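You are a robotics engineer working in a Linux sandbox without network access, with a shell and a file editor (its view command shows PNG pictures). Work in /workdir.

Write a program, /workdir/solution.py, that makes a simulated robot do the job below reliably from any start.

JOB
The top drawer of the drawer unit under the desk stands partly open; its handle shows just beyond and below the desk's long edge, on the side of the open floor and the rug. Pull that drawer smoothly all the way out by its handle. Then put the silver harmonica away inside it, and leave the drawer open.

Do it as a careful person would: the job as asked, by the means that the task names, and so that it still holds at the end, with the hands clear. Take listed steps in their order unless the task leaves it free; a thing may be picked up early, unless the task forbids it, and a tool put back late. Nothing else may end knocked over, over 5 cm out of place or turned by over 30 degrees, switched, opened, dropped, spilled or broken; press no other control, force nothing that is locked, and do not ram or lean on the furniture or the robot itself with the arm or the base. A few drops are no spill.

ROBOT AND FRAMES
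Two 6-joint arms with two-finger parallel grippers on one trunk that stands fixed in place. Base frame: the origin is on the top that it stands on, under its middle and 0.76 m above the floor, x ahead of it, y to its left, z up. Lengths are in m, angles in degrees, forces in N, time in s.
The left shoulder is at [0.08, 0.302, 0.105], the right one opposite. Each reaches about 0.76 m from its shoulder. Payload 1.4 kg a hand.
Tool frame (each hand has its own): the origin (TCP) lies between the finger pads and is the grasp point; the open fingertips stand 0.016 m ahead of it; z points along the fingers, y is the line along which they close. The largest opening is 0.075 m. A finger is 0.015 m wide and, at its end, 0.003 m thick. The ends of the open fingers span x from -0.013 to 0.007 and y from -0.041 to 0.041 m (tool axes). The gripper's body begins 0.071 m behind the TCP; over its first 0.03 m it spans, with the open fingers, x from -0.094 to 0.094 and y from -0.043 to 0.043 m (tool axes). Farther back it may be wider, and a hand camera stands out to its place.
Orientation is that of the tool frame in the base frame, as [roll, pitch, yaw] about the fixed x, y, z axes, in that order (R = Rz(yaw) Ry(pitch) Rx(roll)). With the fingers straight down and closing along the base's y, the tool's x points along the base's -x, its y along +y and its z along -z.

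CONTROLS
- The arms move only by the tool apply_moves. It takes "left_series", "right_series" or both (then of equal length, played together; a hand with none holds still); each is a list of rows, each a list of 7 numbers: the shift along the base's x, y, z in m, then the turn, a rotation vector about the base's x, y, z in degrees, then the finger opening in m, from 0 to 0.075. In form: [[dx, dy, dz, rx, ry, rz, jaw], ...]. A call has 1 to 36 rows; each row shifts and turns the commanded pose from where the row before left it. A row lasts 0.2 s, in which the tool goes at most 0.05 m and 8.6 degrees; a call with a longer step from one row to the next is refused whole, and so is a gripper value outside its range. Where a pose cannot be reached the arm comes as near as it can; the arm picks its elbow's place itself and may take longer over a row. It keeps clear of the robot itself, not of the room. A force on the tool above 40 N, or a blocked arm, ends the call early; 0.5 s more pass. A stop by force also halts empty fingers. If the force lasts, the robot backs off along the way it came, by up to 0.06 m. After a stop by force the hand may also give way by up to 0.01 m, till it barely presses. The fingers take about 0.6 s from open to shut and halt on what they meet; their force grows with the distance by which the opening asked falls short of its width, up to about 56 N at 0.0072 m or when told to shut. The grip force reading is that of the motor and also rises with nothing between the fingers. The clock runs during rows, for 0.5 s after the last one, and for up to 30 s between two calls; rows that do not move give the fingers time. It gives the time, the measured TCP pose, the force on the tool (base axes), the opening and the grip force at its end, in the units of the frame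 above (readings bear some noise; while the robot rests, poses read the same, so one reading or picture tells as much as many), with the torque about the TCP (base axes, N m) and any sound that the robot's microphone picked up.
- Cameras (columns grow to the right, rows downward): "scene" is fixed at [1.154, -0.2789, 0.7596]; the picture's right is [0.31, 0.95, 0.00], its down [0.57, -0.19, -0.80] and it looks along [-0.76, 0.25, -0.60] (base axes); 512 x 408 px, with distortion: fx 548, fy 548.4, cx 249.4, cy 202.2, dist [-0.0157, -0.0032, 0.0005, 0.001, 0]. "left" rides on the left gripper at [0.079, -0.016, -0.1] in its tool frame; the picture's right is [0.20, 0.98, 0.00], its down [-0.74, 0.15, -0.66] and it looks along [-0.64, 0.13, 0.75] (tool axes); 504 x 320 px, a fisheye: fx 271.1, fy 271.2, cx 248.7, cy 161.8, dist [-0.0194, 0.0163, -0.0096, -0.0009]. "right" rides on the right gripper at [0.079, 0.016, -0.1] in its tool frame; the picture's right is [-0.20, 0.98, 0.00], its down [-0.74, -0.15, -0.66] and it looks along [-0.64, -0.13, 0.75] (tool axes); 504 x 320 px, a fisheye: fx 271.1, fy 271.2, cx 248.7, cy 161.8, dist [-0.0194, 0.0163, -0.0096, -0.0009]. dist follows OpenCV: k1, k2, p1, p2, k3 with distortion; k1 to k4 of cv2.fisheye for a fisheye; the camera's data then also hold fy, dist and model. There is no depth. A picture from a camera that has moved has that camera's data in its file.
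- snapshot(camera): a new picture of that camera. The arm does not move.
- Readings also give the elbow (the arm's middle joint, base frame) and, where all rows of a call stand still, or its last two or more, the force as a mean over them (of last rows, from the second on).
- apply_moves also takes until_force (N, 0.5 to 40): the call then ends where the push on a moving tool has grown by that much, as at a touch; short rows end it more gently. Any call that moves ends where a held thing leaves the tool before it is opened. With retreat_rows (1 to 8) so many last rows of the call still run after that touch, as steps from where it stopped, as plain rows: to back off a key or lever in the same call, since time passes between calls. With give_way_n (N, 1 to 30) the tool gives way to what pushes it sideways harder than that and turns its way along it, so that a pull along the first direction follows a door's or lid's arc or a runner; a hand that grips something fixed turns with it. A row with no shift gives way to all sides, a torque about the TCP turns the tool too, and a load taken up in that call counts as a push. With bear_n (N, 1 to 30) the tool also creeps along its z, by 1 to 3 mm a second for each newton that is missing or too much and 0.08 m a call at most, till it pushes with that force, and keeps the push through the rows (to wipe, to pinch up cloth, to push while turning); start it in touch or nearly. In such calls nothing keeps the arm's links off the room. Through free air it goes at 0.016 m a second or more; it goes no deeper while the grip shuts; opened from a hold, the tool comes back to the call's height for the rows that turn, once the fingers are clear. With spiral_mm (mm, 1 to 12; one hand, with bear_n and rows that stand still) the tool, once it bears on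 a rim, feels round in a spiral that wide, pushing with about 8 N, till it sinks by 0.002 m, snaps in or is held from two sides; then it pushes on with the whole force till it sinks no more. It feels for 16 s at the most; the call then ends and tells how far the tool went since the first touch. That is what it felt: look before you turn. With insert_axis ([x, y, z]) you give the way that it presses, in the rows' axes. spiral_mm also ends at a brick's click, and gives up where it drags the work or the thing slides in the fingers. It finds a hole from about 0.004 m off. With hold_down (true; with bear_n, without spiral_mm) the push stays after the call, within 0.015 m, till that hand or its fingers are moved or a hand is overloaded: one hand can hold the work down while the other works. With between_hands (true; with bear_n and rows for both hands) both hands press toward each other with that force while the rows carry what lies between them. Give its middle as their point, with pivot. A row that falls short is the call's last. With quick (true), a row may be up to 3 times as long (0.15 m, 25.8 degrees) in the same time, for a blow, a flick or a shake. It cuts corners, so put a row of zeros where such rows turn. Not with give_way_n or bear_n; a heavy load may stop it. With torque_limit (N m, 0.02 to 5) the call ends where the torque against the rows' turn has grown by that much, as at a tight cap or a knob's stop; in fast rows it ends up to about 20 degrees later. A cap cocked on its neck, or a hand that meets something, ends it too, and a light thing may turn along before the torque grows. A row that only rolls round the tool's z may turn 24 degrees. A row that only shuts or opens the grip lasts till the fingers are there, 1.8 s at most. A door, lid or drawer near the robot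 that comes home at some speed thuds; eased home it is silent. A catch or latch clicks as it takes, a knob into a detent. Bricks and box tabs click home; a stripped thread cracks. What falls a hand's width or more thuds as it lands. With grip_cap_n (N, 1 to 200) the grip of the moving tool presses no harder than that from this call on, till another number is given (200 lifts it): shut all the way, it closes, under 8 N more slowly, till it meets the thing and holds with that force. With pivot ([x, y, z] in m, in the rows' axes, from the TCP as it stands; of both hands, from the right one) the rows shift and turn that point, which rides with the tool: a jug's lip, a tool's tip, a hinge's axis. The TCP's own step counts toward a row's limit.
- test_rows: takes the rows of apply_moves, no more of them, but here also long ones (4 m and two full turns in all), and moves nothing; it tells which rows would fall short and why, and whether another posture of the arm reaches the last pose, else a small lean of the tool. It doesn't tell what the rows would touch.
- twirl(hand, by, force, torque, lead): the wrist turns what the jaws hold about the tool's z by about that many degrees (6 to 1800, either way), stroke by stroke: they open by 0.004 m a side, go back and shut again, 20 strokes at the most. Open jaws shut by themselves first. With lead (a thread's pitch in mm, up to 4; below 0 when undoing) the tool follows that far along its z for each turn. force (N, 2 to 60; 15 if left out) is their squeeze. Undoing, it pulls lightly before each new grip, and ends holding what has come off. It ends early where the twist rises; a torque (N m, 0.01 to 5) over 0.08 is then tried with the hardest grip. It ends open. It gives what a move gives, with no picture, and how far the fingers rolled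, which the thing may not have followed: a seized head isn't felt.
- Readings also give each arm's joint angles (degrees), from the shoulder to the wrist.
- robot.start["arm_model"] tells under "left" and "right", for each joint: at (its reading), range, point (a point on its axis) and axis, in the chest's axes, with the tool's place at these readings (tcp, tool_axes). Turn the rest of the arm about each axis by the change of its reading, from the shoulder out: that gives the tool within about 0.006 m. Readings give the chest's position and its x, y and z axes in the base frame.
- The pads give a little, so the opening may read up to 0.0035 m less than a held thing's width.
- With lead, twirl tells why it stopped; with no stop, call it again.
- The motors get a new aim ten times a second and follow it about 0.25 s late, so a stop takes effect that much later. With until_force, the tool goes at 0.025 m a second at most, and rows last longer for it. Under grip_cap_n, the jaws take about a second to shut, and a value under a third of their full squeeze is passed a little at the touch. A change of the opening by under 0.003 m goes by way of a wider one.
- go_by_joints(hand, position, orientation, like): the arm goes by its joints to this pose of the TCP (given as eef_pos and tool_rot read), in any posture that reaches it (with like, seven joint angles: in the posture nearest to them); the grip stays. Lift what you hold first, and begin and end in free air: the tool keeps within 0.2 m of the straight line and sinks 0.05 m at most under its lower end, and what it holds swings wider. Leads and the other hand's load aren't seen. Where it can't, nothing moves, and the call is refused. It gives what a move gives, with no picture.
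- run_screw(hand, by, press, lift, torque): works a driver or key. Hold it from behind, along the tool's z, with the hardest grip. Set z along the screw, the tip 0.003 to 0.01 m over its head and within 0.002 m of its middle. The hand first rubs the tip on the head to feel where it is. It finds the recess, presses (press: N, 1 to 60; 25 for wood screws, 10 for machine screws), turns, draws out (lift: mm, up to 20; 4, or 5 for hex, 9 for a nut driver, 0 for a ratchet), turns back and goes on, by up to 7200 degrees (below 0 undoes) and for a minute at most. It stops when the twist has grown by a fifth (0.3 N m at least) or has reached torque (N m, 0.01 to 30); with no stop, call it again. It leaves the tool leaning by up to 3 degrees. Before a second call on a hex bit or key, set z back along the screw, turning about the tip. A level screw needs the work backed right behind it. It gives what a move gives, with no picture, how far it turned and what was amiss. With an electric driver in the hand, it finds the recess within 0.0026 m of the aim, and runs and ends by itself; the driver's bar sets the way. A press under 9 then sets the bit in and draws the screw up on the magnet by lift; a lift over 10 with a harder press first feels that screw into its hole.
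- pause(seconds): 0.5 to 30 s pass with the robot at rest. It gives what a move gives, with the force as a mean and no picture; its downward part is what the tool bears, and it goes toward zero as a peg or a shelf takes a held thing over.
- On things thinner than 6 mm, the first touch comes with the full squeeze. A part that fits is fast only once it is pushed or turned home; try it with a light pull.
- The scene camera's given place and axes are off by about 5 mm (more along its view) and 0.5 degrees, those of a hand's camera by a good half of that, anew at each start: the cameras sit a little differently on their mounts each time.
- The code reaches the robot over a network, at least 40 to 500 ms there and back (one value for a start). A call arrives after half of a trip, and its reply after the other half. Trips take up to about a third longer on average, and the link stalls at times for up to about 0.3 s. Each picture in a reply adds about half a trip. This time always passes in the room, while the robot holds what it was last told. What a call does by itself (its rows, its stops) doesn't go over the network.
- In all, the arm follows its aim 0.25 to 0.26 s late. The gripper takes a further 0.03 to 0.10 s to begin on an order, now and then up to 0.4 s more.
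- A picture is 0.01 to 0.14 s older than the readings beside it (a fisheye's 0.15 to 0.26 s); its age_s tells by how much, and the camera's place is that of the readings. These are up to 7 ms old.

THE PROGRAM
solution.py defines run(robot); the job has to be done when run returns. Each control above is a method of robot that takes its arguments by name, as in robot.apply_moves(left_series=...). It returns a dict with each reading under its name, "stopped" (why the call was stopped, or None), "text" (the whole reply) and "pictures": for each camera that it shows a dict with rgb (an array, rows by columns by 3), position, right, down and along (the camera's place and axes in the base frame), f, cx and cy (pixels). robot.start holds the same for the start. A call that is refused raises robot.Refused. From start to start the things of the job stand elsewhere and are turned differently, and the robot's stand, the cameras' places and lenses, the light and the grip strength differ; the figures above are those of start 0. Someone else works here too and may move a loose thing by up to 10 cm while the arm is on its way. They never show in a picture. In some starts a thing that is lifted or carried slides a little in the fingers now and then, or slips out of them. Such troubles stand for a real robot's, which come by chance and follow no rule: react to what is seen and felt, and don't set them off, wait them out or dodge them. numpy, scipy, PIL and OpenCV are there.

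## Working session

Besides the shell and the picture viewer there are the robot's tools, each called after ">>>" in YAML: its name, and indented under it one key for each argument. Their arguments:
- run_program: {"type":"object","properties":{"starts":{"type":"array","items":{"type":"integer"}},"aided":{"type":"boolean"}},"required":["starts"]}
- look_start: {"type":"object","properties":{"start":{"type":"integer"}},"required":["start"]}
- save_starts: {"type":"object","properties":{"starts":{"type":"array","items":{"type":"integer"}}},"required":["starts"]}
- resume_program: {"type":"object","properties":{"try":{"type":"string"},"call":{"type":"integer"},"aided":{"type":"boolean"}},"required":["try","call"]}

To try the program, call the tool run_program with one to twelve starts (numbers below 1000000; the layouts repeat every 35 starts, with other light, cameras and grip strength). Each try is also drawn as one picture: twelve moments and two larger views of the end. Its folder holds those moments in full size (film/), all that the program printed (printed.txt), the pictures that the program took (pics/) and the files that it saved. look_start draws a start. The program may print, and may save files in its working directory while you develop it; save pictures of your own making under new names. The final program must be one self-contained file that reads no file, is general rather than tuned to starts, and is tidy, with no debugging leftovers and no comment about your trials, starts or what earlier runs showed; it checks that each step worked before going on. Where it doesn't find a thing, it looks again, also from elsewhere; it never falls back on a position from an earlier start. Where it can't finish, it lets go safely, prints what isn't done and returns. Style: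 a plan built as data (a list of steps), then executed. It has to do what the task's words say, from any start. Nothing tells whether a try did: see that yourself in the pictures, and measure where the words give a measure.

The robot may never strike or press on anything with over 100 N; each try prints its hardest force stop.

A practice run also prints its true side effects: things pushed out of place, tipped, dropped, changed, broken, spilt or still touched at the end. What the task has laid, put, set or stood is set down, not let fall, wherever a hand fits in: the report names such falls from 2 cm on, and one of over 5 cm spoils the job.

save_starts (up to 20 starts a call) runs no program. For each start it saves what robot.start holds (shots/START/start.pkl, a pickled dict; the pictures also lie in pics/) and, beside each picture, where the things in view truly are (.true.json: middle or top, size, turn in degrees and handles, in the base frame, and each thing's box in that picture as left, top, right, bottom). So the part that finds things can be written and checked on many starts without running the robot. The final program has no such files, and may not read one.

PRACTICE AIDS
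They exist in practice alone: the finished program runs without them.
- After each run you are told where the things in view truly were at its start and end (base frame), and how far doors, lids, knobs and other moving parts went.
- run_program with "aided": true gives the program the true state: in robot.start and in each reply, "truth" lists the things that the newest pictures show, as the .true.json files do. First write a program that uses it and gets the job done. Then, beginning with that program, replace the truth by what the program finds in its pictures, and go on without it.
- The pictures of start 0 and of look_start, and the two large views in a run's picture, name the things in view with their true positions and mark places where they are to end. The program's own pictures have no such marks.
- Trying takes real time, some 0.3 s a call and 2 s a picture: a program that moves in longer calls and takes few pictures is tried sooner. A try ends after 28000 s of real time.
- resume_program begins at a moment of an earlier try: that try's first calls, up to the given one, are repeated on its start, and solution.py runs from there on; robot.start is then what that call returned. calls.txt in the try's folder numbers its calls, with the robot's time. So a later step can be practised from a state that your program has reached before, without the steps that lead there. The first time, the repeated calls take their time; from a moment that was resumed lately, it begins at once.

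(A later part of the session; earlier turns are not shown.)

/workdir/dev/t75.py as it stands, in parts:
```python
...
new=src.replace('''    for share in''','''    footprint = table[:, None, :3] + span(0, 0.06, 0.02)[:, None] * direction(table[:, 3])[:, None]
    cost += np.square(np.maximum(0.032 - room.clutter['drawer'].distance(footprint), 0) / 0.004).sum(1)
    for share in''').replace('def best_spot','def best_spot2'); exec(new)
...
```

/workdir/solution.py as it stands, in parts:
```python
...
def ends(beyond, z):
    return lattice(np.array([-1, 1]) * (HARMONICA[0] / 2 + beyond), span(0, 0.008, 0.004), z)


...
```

>>> run_program:
  starts: [30,31,32,33,34]

```text
start 30: the program ran to its end; ended at 115 s after 60 calls; force stops 0; side effects: none; picture: runs/036_start30/film.png
truly, at the start (base frame, m): top pedestal drawer middle [0.087, 0.17, -0.257], slid to 0.21 (shut 0.0, open 0.455); harmonica middle [0.033, 0.122, 0.011], turned 127.0 degrees; top pedestal drawer inside top [0.027, 0.17, -0.27], turned 90.0 degrees; forward arrow key middle [0.435, -0.664, 0.009], slid to -0.0 (shut 0.0, open 0.002); down arrow key middle [0.453, -0.663, 0.009], slid to -0.0 (shut 0.0, open 0.002); back arrow key middle [0.471, -0.661, 0.009], slid to -0.0 (shut 0.0, open 0.002); menu key middle [0.49, -0.66, 0.009], slid to -0.0 (shut 0.0, open 0.002); second alt key middle [0.51, -0.658, 0.009], slid to -0.0 (shut 0.0, open 0.002); second shift key middle [0.443, -0.682, 0.01], slid to -0.0 (shut 0.0, open 0.002); up arrow key middle [0.468, -0.68, 0.01], slid to -0.0 (shut 0.0, open 0.002); slash key middle [0.487, -0.678, 0.01], slid to -0.0 (shut 0.0, open 0.002); full stop key middle [0.505, -0.677, 0.01], slid to -0.0 (shut 0.0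, open 0.002); space key middle [0.57, -0.654, 0.009], slid to -0.0 (shut 0.0, open 0.002); comma key middle [0.523, -0.676, 0.01], slid to -0.0 (shut 0.0, open 0.002); letter m key middle [0.541, -0.674, 0.01], slid to -0.0 (shut 0.0, open 0.002); computer mouse middle [0.303, -0.693, 0.023], turned -172.0 degrees
truly, at the end (base frame, m): top pedestal drawer middle [0.332, 0.17, -0.257], slid to 0.455 (shut 0.0, open 0.455); harmonica middle [0.312, 0.248, -0.259], turned 153.0 degrees; top pedestal drawer inside top [0.272, 0.17, -0.27], turned 90.0 degrees; forward arrow key middle [0.435, -0.664, 0.009], slid to -0.0 (shut 0.0, open 0.002); down arrow key middle [0.453, -0.663, 0.009], slid to -0.0 (shut 0.0, open 0.002); back arrow key middle [0.471, -0.661, 0.009], slid to -0.0 (shut 0.0, open 0.002); menu key middle [0.49, -0.66, 0.009], slid to -0.0 (shut 0.0, open 0.002); second alt key middle [0.51, -0.658, 0.009], slid to -0.0 (shut 0.0, open 0.002); second shift key middle [0.443, -0.682, 0.01], slid to -0.0 (shut 0.0, open 0.002); up arrow key middle [0.468, -0.68, 0.01], slid to -0.0 (shut 0.0, open 0.002); slash key middle [0.487, -0.678, 0.01], slid to -0.0 (shut 0.0, open 0.002); full stop key middle [0.505, -0.677, 0.01], slid to -0.0 (shut 0.0, open 0.002); space key middle [0.57, -0.654, 0.009], slid to -0.0 (shut 0.0, open 0.002); comma key middle [0.523, -0.676, 0.01], slid to -0.0 (shut 0.0, open 0.002); letter m key middle [0.541, -0.674, 0.01], slid to -0.0 (shut 0.0, open 0.002); computer mouse middle [0.303, -0.693, 0.023], turned -172.0 degrees
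truly, parts that move: top pedestal drawer slides from 0 (shut) to 455 (open) mm: 210 at the start, 210 to 455 on the way, 455 at the end; forward arrow key slides from 0 (shut) to 2 (open) mm: -0 at the start, -0 to -0 on the way, -0 at the end; down arrow key slides from 0 (shut) to 2 (open) mm: -0 at the start, -0 to -0 on the way, -0 at the end; back arrow key slides from 0 (shut) to 2 (open) mm: -0 at the start, -0 to -0 on the way, -0 at the end; menu key slides from 0 (shut) to 2 (open) mm: -0 at the start, -0 to -0 on the way, -0 at the end; second alt key slides from 0 (shut) to 2 (open) mm: -0 at the start, -0 to -0 on the way, -0 at the end; second shift key slides from 0 (shut) to 2 (open) mm: -0 at the start, -0 to -0 on the way, -0 at the end; up arrow key slides from 0 (shut) to 2 (open) mm: -0 at the start, -0 to -0 on the way, -0 at the end
Done: the drawer is all the way out and the harmonica lies in it.

start 31: the program ran to its end; ended at 161 s after 72 calls; force stops 0; side effects: none; picture: runs/036_start31/film.png
truly, at the start (base frame, m): top pedestal drawer middle [0.137, 0.17, -0.257], slid to 0.21 (shut 0.0, open 0.455); harmonica middle [0.164, 0.157, 0.011], turned -2.0 degrees; top pedestal drawer inside top [0.077, 0.17, -0.27], turned 90.0 degrees; forward arrow key middle [0.485, -0.664, 0.009], slid to -0.0 (shut 0.0, open 0.002); down arrow key middle [0.503, -0.663, 0.009], slid to -0.0 (shut 0.0, open 0.002); back arrow key middle [0.521, -0.661, 0.009], slid to -0.0 (shut 0.0, open 0.002); menu key middle [0.54, -0.66, 0.009], slid to -0.0 (shut 0.0, open 0.002); computer mouse middle [0.353, -0.693, 0.023], turned -172.0 degrees; second alt key middle [0.56, -0.658, 0.009], slid to -0.0 (shut 0.0,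 open 0.002); second shift key middle [0.493, -0.682, 0.01], slid to -0.0 (shut 0.0, open 0.002); up arrow key middle [0.518, -0.68, 0.01], slid to -0.0 (shut 0.0, open 0.002); slash key middle [0.537, -0.678, 0.01], slid to -0.0 (shut 0.0, open 0.002); full stop key middle [0.555, -0.677, 0.01], slid to -0.0 (shut 0.0, open 0.002); drive pedal middle [-0.13, 0.265, 0.018], turned 90.0 degrees; enter key middle [0.499, -0.7, 0.012], slid to -0.0 (shut 0.0, open 0.002); mouse button middle [0.365, -0.716, 0.034], slid to -0.0 (shut 0.0, open 0.001)
truly, at the end (base frame, m): top pedestal drawer middle [0.382, 0.17, -0.257], slid to 0.455 (shut 0.0, open 0.455); harmonica middle [0.361, 0.258, -0.259], turned -49.0 degrees; top pedestal drawer inside top [0.322, 0.17, -0.27], turned 90.0 degrees; forward arrow key middle [0.485, -0.664, 0.009], slid to -0.0 (shut 0.0, open 0.002); down arrow key middle [0.503, -0.663, 0.009], slid to -0.0 (shut 0.0, open 0.002); back arrow key middle [0.521, -0.661, 0.009], slid to -0.0 (shut 0.0, open 0.002); menu key middle [0.54, -0.66, 0.009], slid to -0.0 (shut 0.0, open 0.002); echo pedal middle [-0.13, 0.385, 0.018], turned 90.0 degrees; computer mouse middle [0.353, -0.693, 0.023], turned -172.0 degrees; wireless headphones middle [-0.165, 0.62, 0.037], turned 100.0 degrees; second alt key middle [0.56, -0.658, 0.009], slid to -0.0 (shut 0.0, open 0.002); second shift key middle [0.493, -0.682, 0.01], slid to -0.0 (shut 0.0, open 0.002); up arrow key middle [0.518, -0.68, 0.01], slid to -0.0 (shut 0.0, open 0.002); slash key middle [0.537, -0.678, 0.01], slid to -0.0 (shut 0.0, open 0.002); full stop key middle [0.555, -0.677, 0.01], slid to -0.0 (shut 0.0, open 0.002); mouse button middle [0.365, -0.716, 0.034], slid to -0.0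 (shut 0.0, open 0.001)
truly, parts that move: top pedestal drawer slides from 0 (shut) to 455 (open) mm: 210 at the start, 210 to 455 on the way, 455 at the end; forward arrow key slides from 0 (shut) to 2 (open) mm: -0 at the start, -0 to -0 on the way, -0 at the end; down arrow key slides from 0 (shut) to 2 (open) mm: -0 at the start, -0 to -0 on the way, -0 at the end; back arrow key slides from 0 (shut) to 2 (open) mm: -0 at the start, -0 to -0 on the way, -0 at the end; menu key slides from 0 (shut) to 2 (open) mm: -0 at the start, -0 to -0 on the way, -0 at the end; second alt key slides from 0 (shut) to 2 (open) mm: -0 at the start, -0 to -0 on the way, -0 at the end; second shift key slides from 0 (shut) to 2 (open) mm: -0 at the start, -0 to -0 on the way, -0 at the end; up arrow key slides from 0 (shut) to 2 (open) mm: -0 at the start, -0 to -0 on the way, -0 at the end
Could not reach over the harmonica: it is not where it was seen before.
Done: the drawer is all the way out and the harmonica lies in it.

start 32: the program ran to its end; ended at 146 s after 66 calls; force stops 0; side effects: none; picture: runs/036_start32/film.png
truly, at the start (base frame, m): top pedestal drawer middle [0.087, 0.22, -0.257], slid to 0.21 (shut 0.0, open 0.455); harmonica middle [-0.055, 0.153, 0.011], turned 104.0 degrees; top pedestal drawer inside top [0.027, 0.22, -0.27], turned 90.0 degrees; sticky notes middle [0.192, 0.12, -0.265], turned 96.0 degrees; memory stick middle [0.178, 0.307, -0.266], turned 145.0 degrees; pen middle [-0.16, 0.05, 0.005], turned -84.0 degrees
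truly, at the end (base frame, m): top pedestal drawer middle [0.332, 0.22, -0.257], slid to 0.455 (shut 0.0, open 0.455); harmonica middle [0.294, 0.312, -0.259], turned -34.0 degrees; top pedestal drawer inside top [0.272, 0.22, -0.27], turned 90.0 degrees; computer mouse middle [0.303, -0.643, 0.023], turned -172.0 degrees; second shift key middle [0.443, -0.632, 0.01], slid to -0.0 (shut 0.0, open 0.002); enter key middle [0.449, -0.65, 0.012], slid to -0.0 (shut 0.0, open 0.002); hash key middle [0.444, -0.669, 0.013], slid to -0.0 (shut 0.0, open 0.002); backspace key middle [0.45, -0.686, 0.015], slid to -0.0 (shut 0.0, open 0.002); delete key middle [0.445, -0.702, 0.016], slid to -0.0 (shut 0.0, open 0.002); computer keyboard middle [0.566, -0.653, 0.008], turned -176.0 degrees; echo pedal middle [-0.18, 0.435, 0.018], turned 90.0 degrees; drum stool middle [0.244, -0.488, -0.5], turned -160.0 degrees
truly, parts that move: top pedestal drawer slides from 0 (shut) to 455 (open) mm: 210 at the start, 210 to 455 on the way, 455 at the end; forward arrow key slides from 0 (shut) to 2 (open) mm: -0 at the start, -0 to -0 on the way, -0 at the end; down arrow key slides from 0 (shut) to 2 (open) mm: -0 at the start, -0 to -0 on the way, -0 at the end; back arrow key slides from 0 (shut) to 2 (open) mm: -0 at the start, -0 to -0 on the way, -0 at the end; second shift key slides from 0 (shut) to 2 (open) mm: -0 at the start, -0 to -0 on the way, -0 at the end; menu key slides from 0 (shut) to 2 (open) mm: -0 at the start, -0 to -0 on the way, -0 at the end; up arrow key slides from 0 (shut) to 2 (open) mm: -0 at the start, -0 to -0 on the way, -0 at the end; enter key slides from 0 (shut) to 2 (open) mm: -0 at the start, -0 to -0 on the way, -0 at the end
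Done: the drawer is all the way out and the harmonica lies in it.

start 33: the program ran to its end; ended at 160 s after 76 calls; force stops 0; side effects: none; picture: runs/036_start33/film.png
truly, at the start (base frame, m): top pedestal drawer middle [0.137, 0.17, -0.257], slid to 0.21 (shut 0.0, open 0.455); harmonica middle [0.125, 0.046, 0.011], turned 123.0 degrees; top pedestal drawer inside top [0.077, 0.17, -0.27], turned 90.0 degrees; forward arrow key middle [0.485, -0.664, 0.009], slid to -0.0 (shut 0.0, open 0.002); down arrow key middle [0.503, -0.663, 0.009], slid to -0.0 (shut 0.0, open 0.002); back arrow key middle [0.521, -0.661, 0.009], slid to -0.0 (shut 0.0, open 0.002); menu key middle [0.54, -0.66, 0.009], slid to -0.0 (shut 0.0, open 0.002); computer mouse middle [0.353, -0.693, 0.023], turned -172.0 degrees; second shift key middle [0.493, -0.682, 0.01], slid to -0.0 (shut 0.0, open 0.002); second alt key middle [0.56, -0.658, 0.009], slid to -0.0 (shut 0.0, open 0.002); up arrow key middle [0.518, -0.68, 0.01], slid to -0.0 (shut 0.0, open 0.002); slash key middle [0.537, -0.678, 0.01], slid to -0.0 (shut 0.0, open 0.002); full stop key middle [0.555, -0.677, 0.01], slid to -0.0 (shut 0.0, open 0.002); mouse button middle [0.365, -0.716, 0.034], slid to -0.0 (shut 0.0, open 0.001); enter key middle [0.499, -0.7, 0.012], slid to -0.0 (shut 0.0, open 0.002); comma key middle [0.573, -0.676, 0.01], slid to -0.0 (shut 0.0, open 0.002)
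truly, at the end (base frame, m): top pedestal drawer middle [0.382, 0.17, -0.257], slid to 0.455 (shut 0.0, open 0.455); harmonica middle [0.333, 0.263, -0.259], turned 152.0 degrees; top pedestal drawer inside top [0.322, 0.17, -0.27], turned 90.0 degrees; forward arrow key middle [0.485, -0.664, 0.009], slid to -0.0 (shut 0.0, open 0.002); down arrow key middle [0.503, -0.663, 0.009], slid to -0.0 (shut 0.0, open 0.002); back arrow key middle [0.521, -0.661, 0.009], slid to -0.0 (shut 0.0, open 0.002); menu key middle [0.54, -0.66, 0.009], slid to -0.0 (shut 0.0, open 0.002); computer mouse middle [0.353, -0.693, 0.023], turned -172.0 degrees; echo pedal middle [-0.13, 0.385, 0.018], turned 90.0 degrees; second shift key middle [0.493, -0.682, 0.01], slid to -0.0 (shut 0.0, open 0.002); second alt key middle [0.56, -0.658, 0.009], slid to -0.0 (shut 0.0, open 0.002); up arrow key middle [0.518, -0.68, 0.01], slid to -0.0 (shut 0.0, open 0.002); wireless headphones middle [-0.165, 0.62, 0.037], turned 100.0 degrees; slash key middle [0.537, -0.678, 0.01], slid to -0.0 (shut 0.0, open 0.002); full stop key middle [0.555, -0.677, 0.01], slid to -0.0 (shut 0.0, open 0.002); mouse button middle [0.365, -0.716, 0.034], slid to -0.0 (shut 0.0, open 0.001)
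truly, parts that move: top pedestal drawer slides from 0 (shut) to 455 (open) mm: 210 at the start, 210 to 455 on the way, 455 at the end; forward arrow key slides from 0 (shut) to 2 (open) mm: -0 at the start, -0 to -0 on the way, -0 at the end; down arrow key slides from 0 (shut) to 2 (open) mm: -0 at the start, -0 to -0 on the way, -0 at the end; back arrow key slides from 0 (shut) to 2 (open) mm: -0 at the start, -0 to -0 on the way, -0 at the end; menu key slides from 0 (shut) to 2 (open) mm: -0 at the start, -0 to -0 on the way, -0 at the end; second shift key slides from 0 (shut) to 2 (open) mm: -0 at the start, -0 to -0 on the way, -0 at the end; second alt key slides from 0 (shut) to 2 (open) mm: -0 at the start, -0 to -0 on the way, -0 at the end; up arrow key slides from 0 (shut) to 2 (open) mm: -0 at the start, -0 to -0 on the way, -0 at the end
Could not reach over the harmonica: it is not where it was seen before.
Done: the drawer is all the way out and the harmonica lies in it.

start 34: the program ran to its end; ended at 130 s after 60 calls; force stops 0; side effects: none; picture: runs/036_start34/film.png
truly, at the start (base frame, m): top pedestal drawer middle [0.087, 0.12, -0.257], slid to 0.21 (shut 0.0, open 0.455); harmonica middle [0.027, 0.132, 0.011], turned 144.0 degrees; top pedestal drawer inside top [0.027, 0.12, -0.27], turned 90.0 degrees; forward arrow key middle [0.435, -0.714, 0.009], slid to -0.0 (shut 0.0, open 0.002); down arrow key middle [0.453, -0.713, 0.009], slid to -0.0 (shut 0.0, open 0.002); back arrow key middle [0.471, -0.711, 0.009], slid to -0.0 (shut 0.0, open 0.002); menu key middle [0.49, -0.71, 0.009], slid to -0.0 (shut 0.0, open 0.002); second alt key middle [0.51, -0.708, 0.009], slid to -0.0 (shut 0.0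, open 0.002)
truly, at the end (base frame, m): top pedestal drawer middle [0.332, 0.12, -0.257], slid to 0.455 (shut 0.0, open 0.455); harmonica middle [0.317, 0.214, -0.259], turned 136.0 degrees; top pedestal drawer inside top [0.272, 0.12, -0.27], turned 90.0 degrees; forward arrow key middle [0.435, -0.714, 0.009], slid to -0.0 (shut 0.0, open 0.002); down arrow key middle [0.453, -0.713, 0.009], slid to -0.0 (shut 0.0, open 0.002); back arrow key middle [0.471, -0.711, 0.009], slid to -0.0 (shut 0.0, open 0.002); menu key middle [0.49, -0.71, 0.009], slid to -0.0 (shut 0.0, open 0.002); second alt key middle [0.51, -0.708, 0.009], slid to -0.0 (shut 0.0, open 0.002)
truly, parts that move: top pedestal drawer slides from 0 (shut) to 455 (open) mm: 210 at the start, 210 to 455 on the way, 455 at the end; forward arrow key slides from 0 (shut) to 2 (open) mm: -0 at the start, -0 to -0 on the way, -0 at the end; down arrow key slides from 0 (shut) to 2 (open) mm: -0 at the start, -0 to -0 on the way, -0 at the end; back arrow key slides from 0 (shut) to 2 (open) mm: -0 at the start, -0 to -0 on the way, -0 at the end; menu key slides from 0 (shut) to 2 (open) mm: -0 at the start, -0 to -0 on the way, -0 at the end; second alt key slides from 0 (shut) to 2 (open) mm: -0 at the start, -0 to -0 on the way, -0 at the end; drive gain knob turns from 0 (shut) to 270 (open) degrees: 135 at the start, 135 to 135 on the way, 135 at the end; drive tone knob turns from 0 (shut) to 270 (open) degrees: 135 at the start, 135 to 135 on the way, 135 at the end
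Done: the drawer is all the way out and the harmonica lies in it.
```

View /workdir/runs/036_start31/film.png

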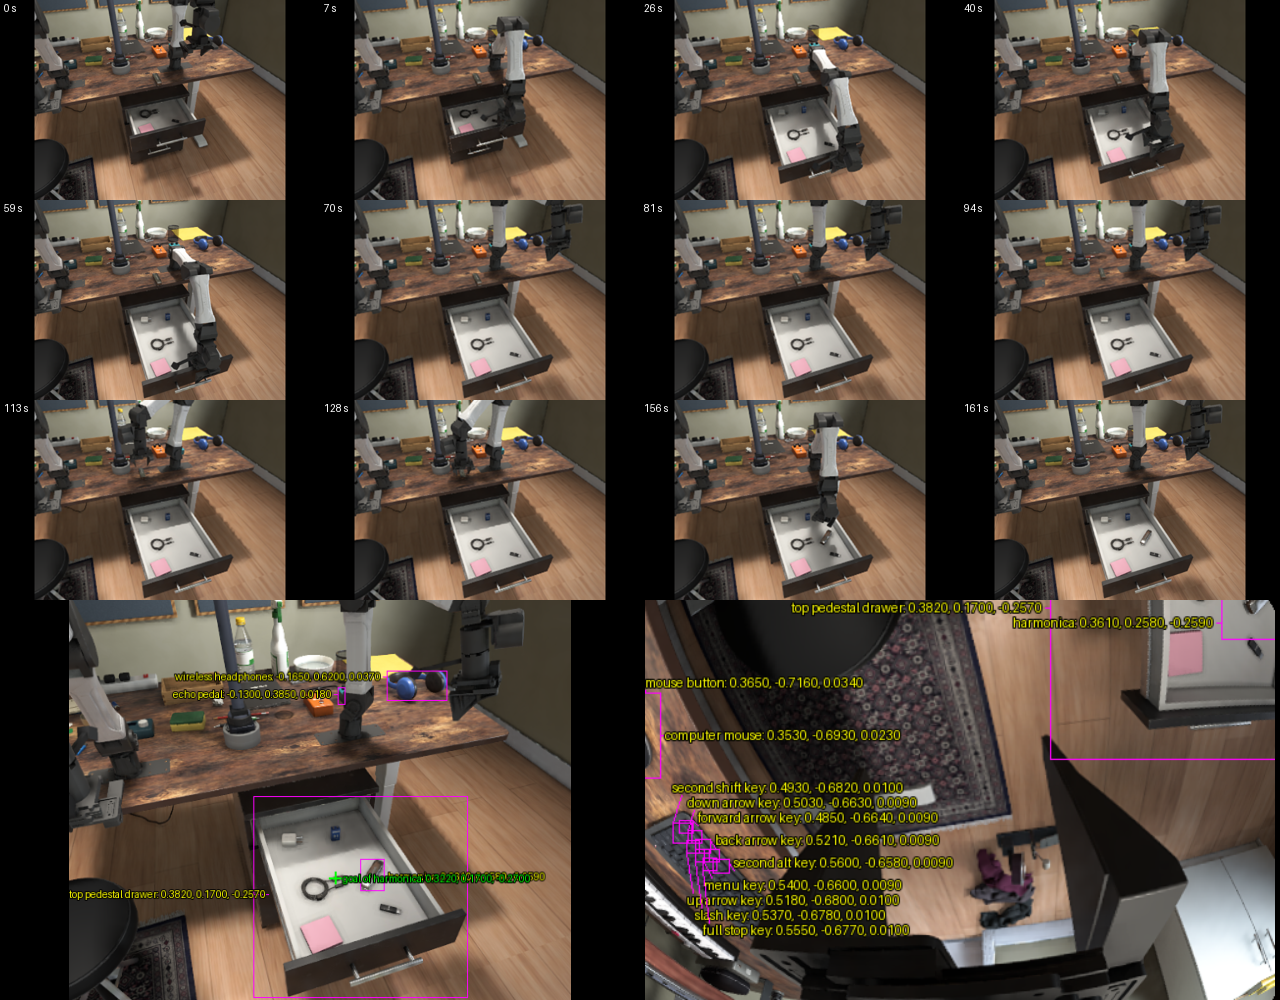

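View /workdir/runs/035_start28/film.png

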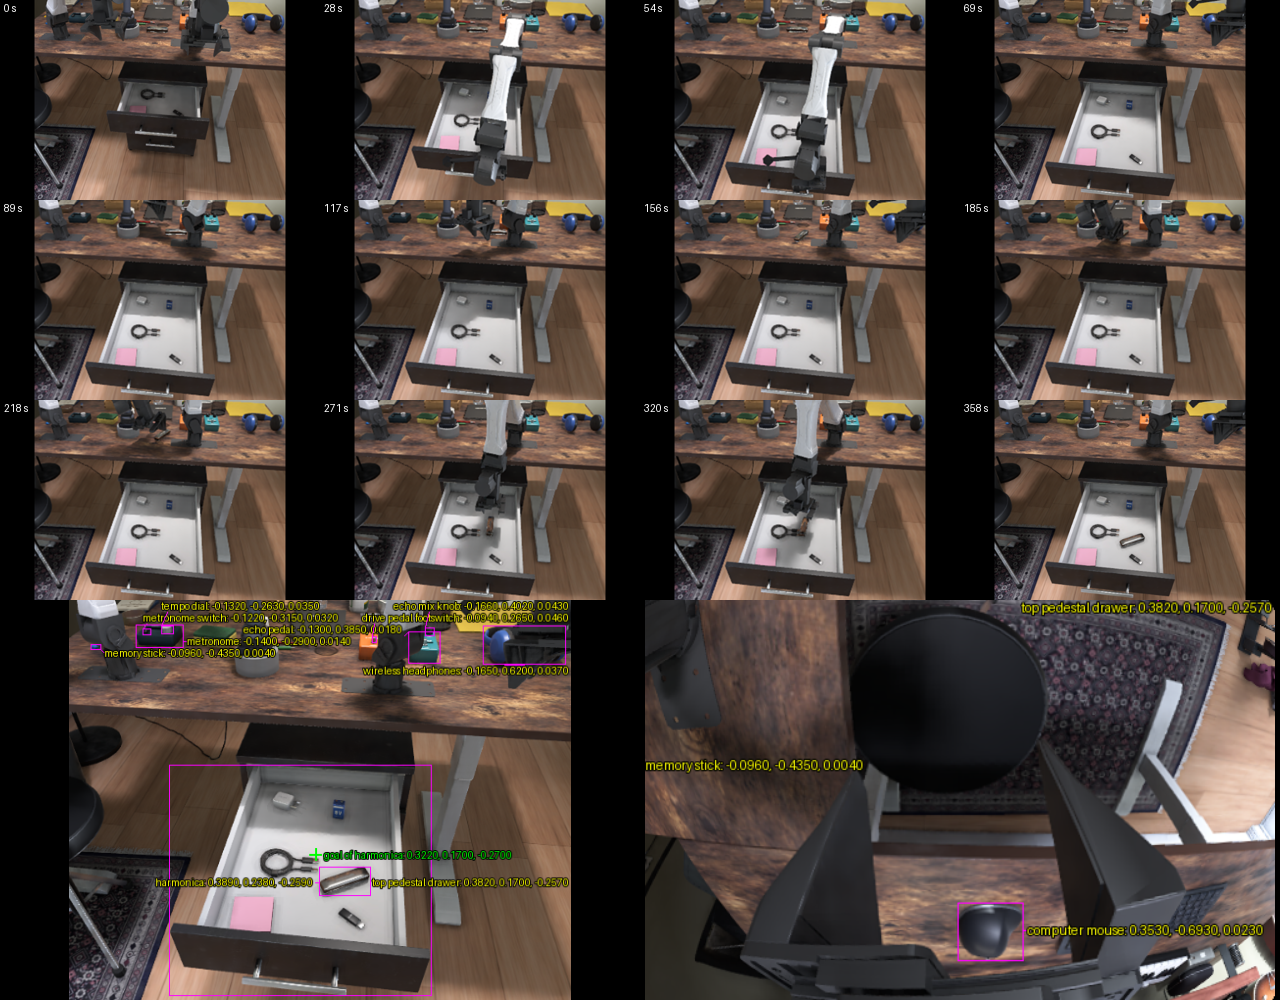

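```bash
cd /workdir && for d in runs/035_* runs/036_*; do echo "== $d"; cat $d/printed.txt; done; ls runs/036_start31 runs/036_start31/film
```

```text
== runs/035_start25
Done: the drawer is all the way out and the harmonica lies in it.
== runs/035_start26
Done: the drawer is all the way out and the harmonica lies in it.
== runs/035_start27
Done: the drawer is all the way out and the harmonica lies in it.
== runs/035_start28
Could not reach over the harmonica: it is not where it was seen before.
Could not carry the harmonica into the drawer: the left arm was stopped (stopped in row 19 (left hand): the held thing left the tool; the commanded pose is now the measured one).
Could not pick the harmonica up: it slipped out of the fingers.
Could not carry the harmonica into the drawer: the left arm was stopped (stopped in row 19 (left hand): the held thing left the tool; the commanded pose is now the measured one).
Could not carry the harmonica into the drawer: the left arm was stopped (stopped in row 10 (left hand): the held thing left the tool; the commanded pose is now the measured one).
Done: the drawer is all the way out and the harmonica lies in it.
== runs/035_start29
Done: the drawer is all the way out and the harmonica lies in it.
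== runs/036_start30
Done: the drawer is all the way out and the harmonica lies in it.
== runs/036_start31
Could not reach over the harmonica: it is not where it was seen before.
Done: the drawer is all the way out and the harmonica lies in it.
== runs/036_start32
Done: the drawer is all the way out and the harmonica lies in it.
== runs/036_start33
Could not reach over the harmonica: it is not where it was seen before.
Done: the drawer is all the way out and the harmonica lies in it.
== runs/036_start34
Done: the drawer is all the way out and the harmonica lies in it.
runs/036_start31:
calls.txt
film
film.png
pics
printed.txt
solution.py

runs/036_start31/film:
00_0s.png
01_7s.png
02_26s.png
03_40s.png
04_59s.png
05_70s.png
06_81s.png
07_94s.png
08_113s.png
09_128s.png
10_156s.png
11_161s.png
```

```bash
cd /workdir && python3 - <<'E'
from PIL import Image, ImageDraw
import glob
ds=sorted(glob.glob('runs/035_*'))+sorted(glob.glob('runs/036_*'))
W,H=400,319
sheet=Image.new('RGB',(W*4,H*3))
for i,d in enumerate(ds):
    f=sorted(glob.glob(d+'/film/*.png'))[-1]
    im=Image.open(f).convert('RGB').resize((W,H))
    ImageDraw.Draw(im).text((4,4),d.split('/')[1],fill=(255,255,0))
    sheet.paste(im,((i%4)*W,(i//4)*H))
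sheet.save('/tmp/ends.png')
E
tail -60 runs/035_start28/calls.txt | cut -c1-220; for d in runs/035_* runs/036_*; do md5sum $d/solution.py; done
```

```text
103 215.9 s snapshot
104 216.5 s test_rows
105 218.2 s apply_moves
106 218.3 s snapshot
107 220.0 s apply_moves
108 223.5 s apply_moves
109 224.8 s apply_moves
110 227.0 s apply_moves
111 229.1 s apply_moves
112 232.3 s test_rows
113 236.9 s apply_moves
114 241.5 s apply_moves
115 242.7 s apply_moves
116 244.2 s apply_moves
117 246.8 s apply_moves
118 247.0 s test_rows
119 250.8 s apply_moves
120 250.9 s snapshot
121 261.5 s apply_moves
122 263.9 s test_rows
123 270.8 s apply_moves
124 270.9 s test_rows
125 271.1 s snapshot
126 271.6 s test_rows
127 273.5 s apply_moves
128 273.9 s snapshot
129 275.7 s apply_moves
130 279.3 s apply_moves
131 280.5 s apply_moves
132 283.1 s apply_moves
133 285.1 s apply_moves
134 288.1 s test_rows
135 290.6 s apply_moves
136 291.8 s apply_moves
137 293.2 s apply_moves
138 295.4 s test_rows
139 300.5 s apply_moves
140 300.6 s snapshot
141 311.4 s apply_moves
142 313.8 s test_rows
143 320.4 s apply_moves
144 320.5 s test_rows
145 320.7 s snapshot
146 321.3 s test_rows
147 323.1 s apply_moves
148 323.3 s snapshot
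149 325.0 s apply_moves
150 328.7 s apply_moves
151 330.0 s apply_moves
152 332.8 s apply_moves
153 334.9 s apply_moves
154 338.1 s test_rows
155 340.9 s apply_moves
156 343.4 s apply_moves
157 347.1 s apply_moves
158 349.4 s apply_moves
159 353.2 s apply_moves
160 353.4 s test_rows
161 357.6 s apply_moves
162 357.8 s snapshot
783d7225c2889e20779351a3fd0c7848  runs/035_start25/solution.py
783d7225c2889e20779351a3fd0c7848  runs/035_start26/solution.py
783d7225c2889e20779351a3fd0c7848  runs/035_start27/solution.py
783d7225c2889e20779351a3fd0c7848  runs/035_start28/solution.py
783d7225c2889e20779351a3fd0c7848  runs/035_start29/solution.py
783d7225c2889e20779351a3fd0c7848  runs/036_start30/solution.py
783d7225c2889e20779351a3fd0c7848  runs/036_start31/solution.py
783d7225c2889e20779351a3fd0c7848  runs/036_start32/solution.py
783d7225c2889e20779351a3fd0c7848  runs/036_start33/solution.py
783d7225c2889e20779351a3fd0c7848  runs/036_start34/solution.py
```

View /tmp/ends.png

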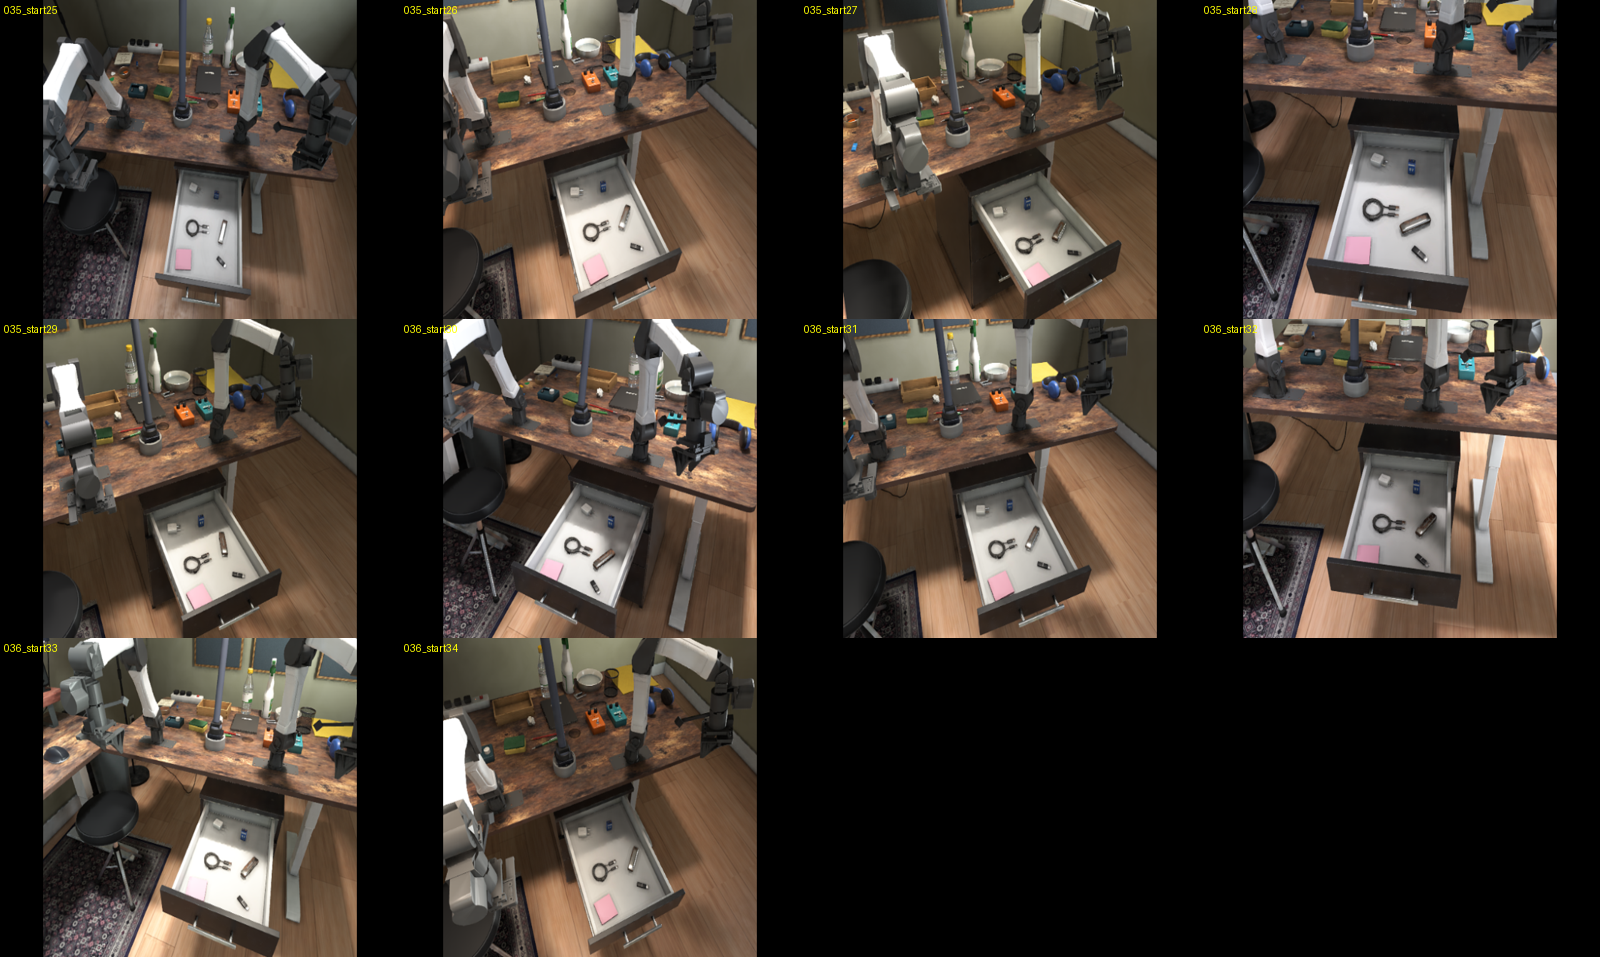

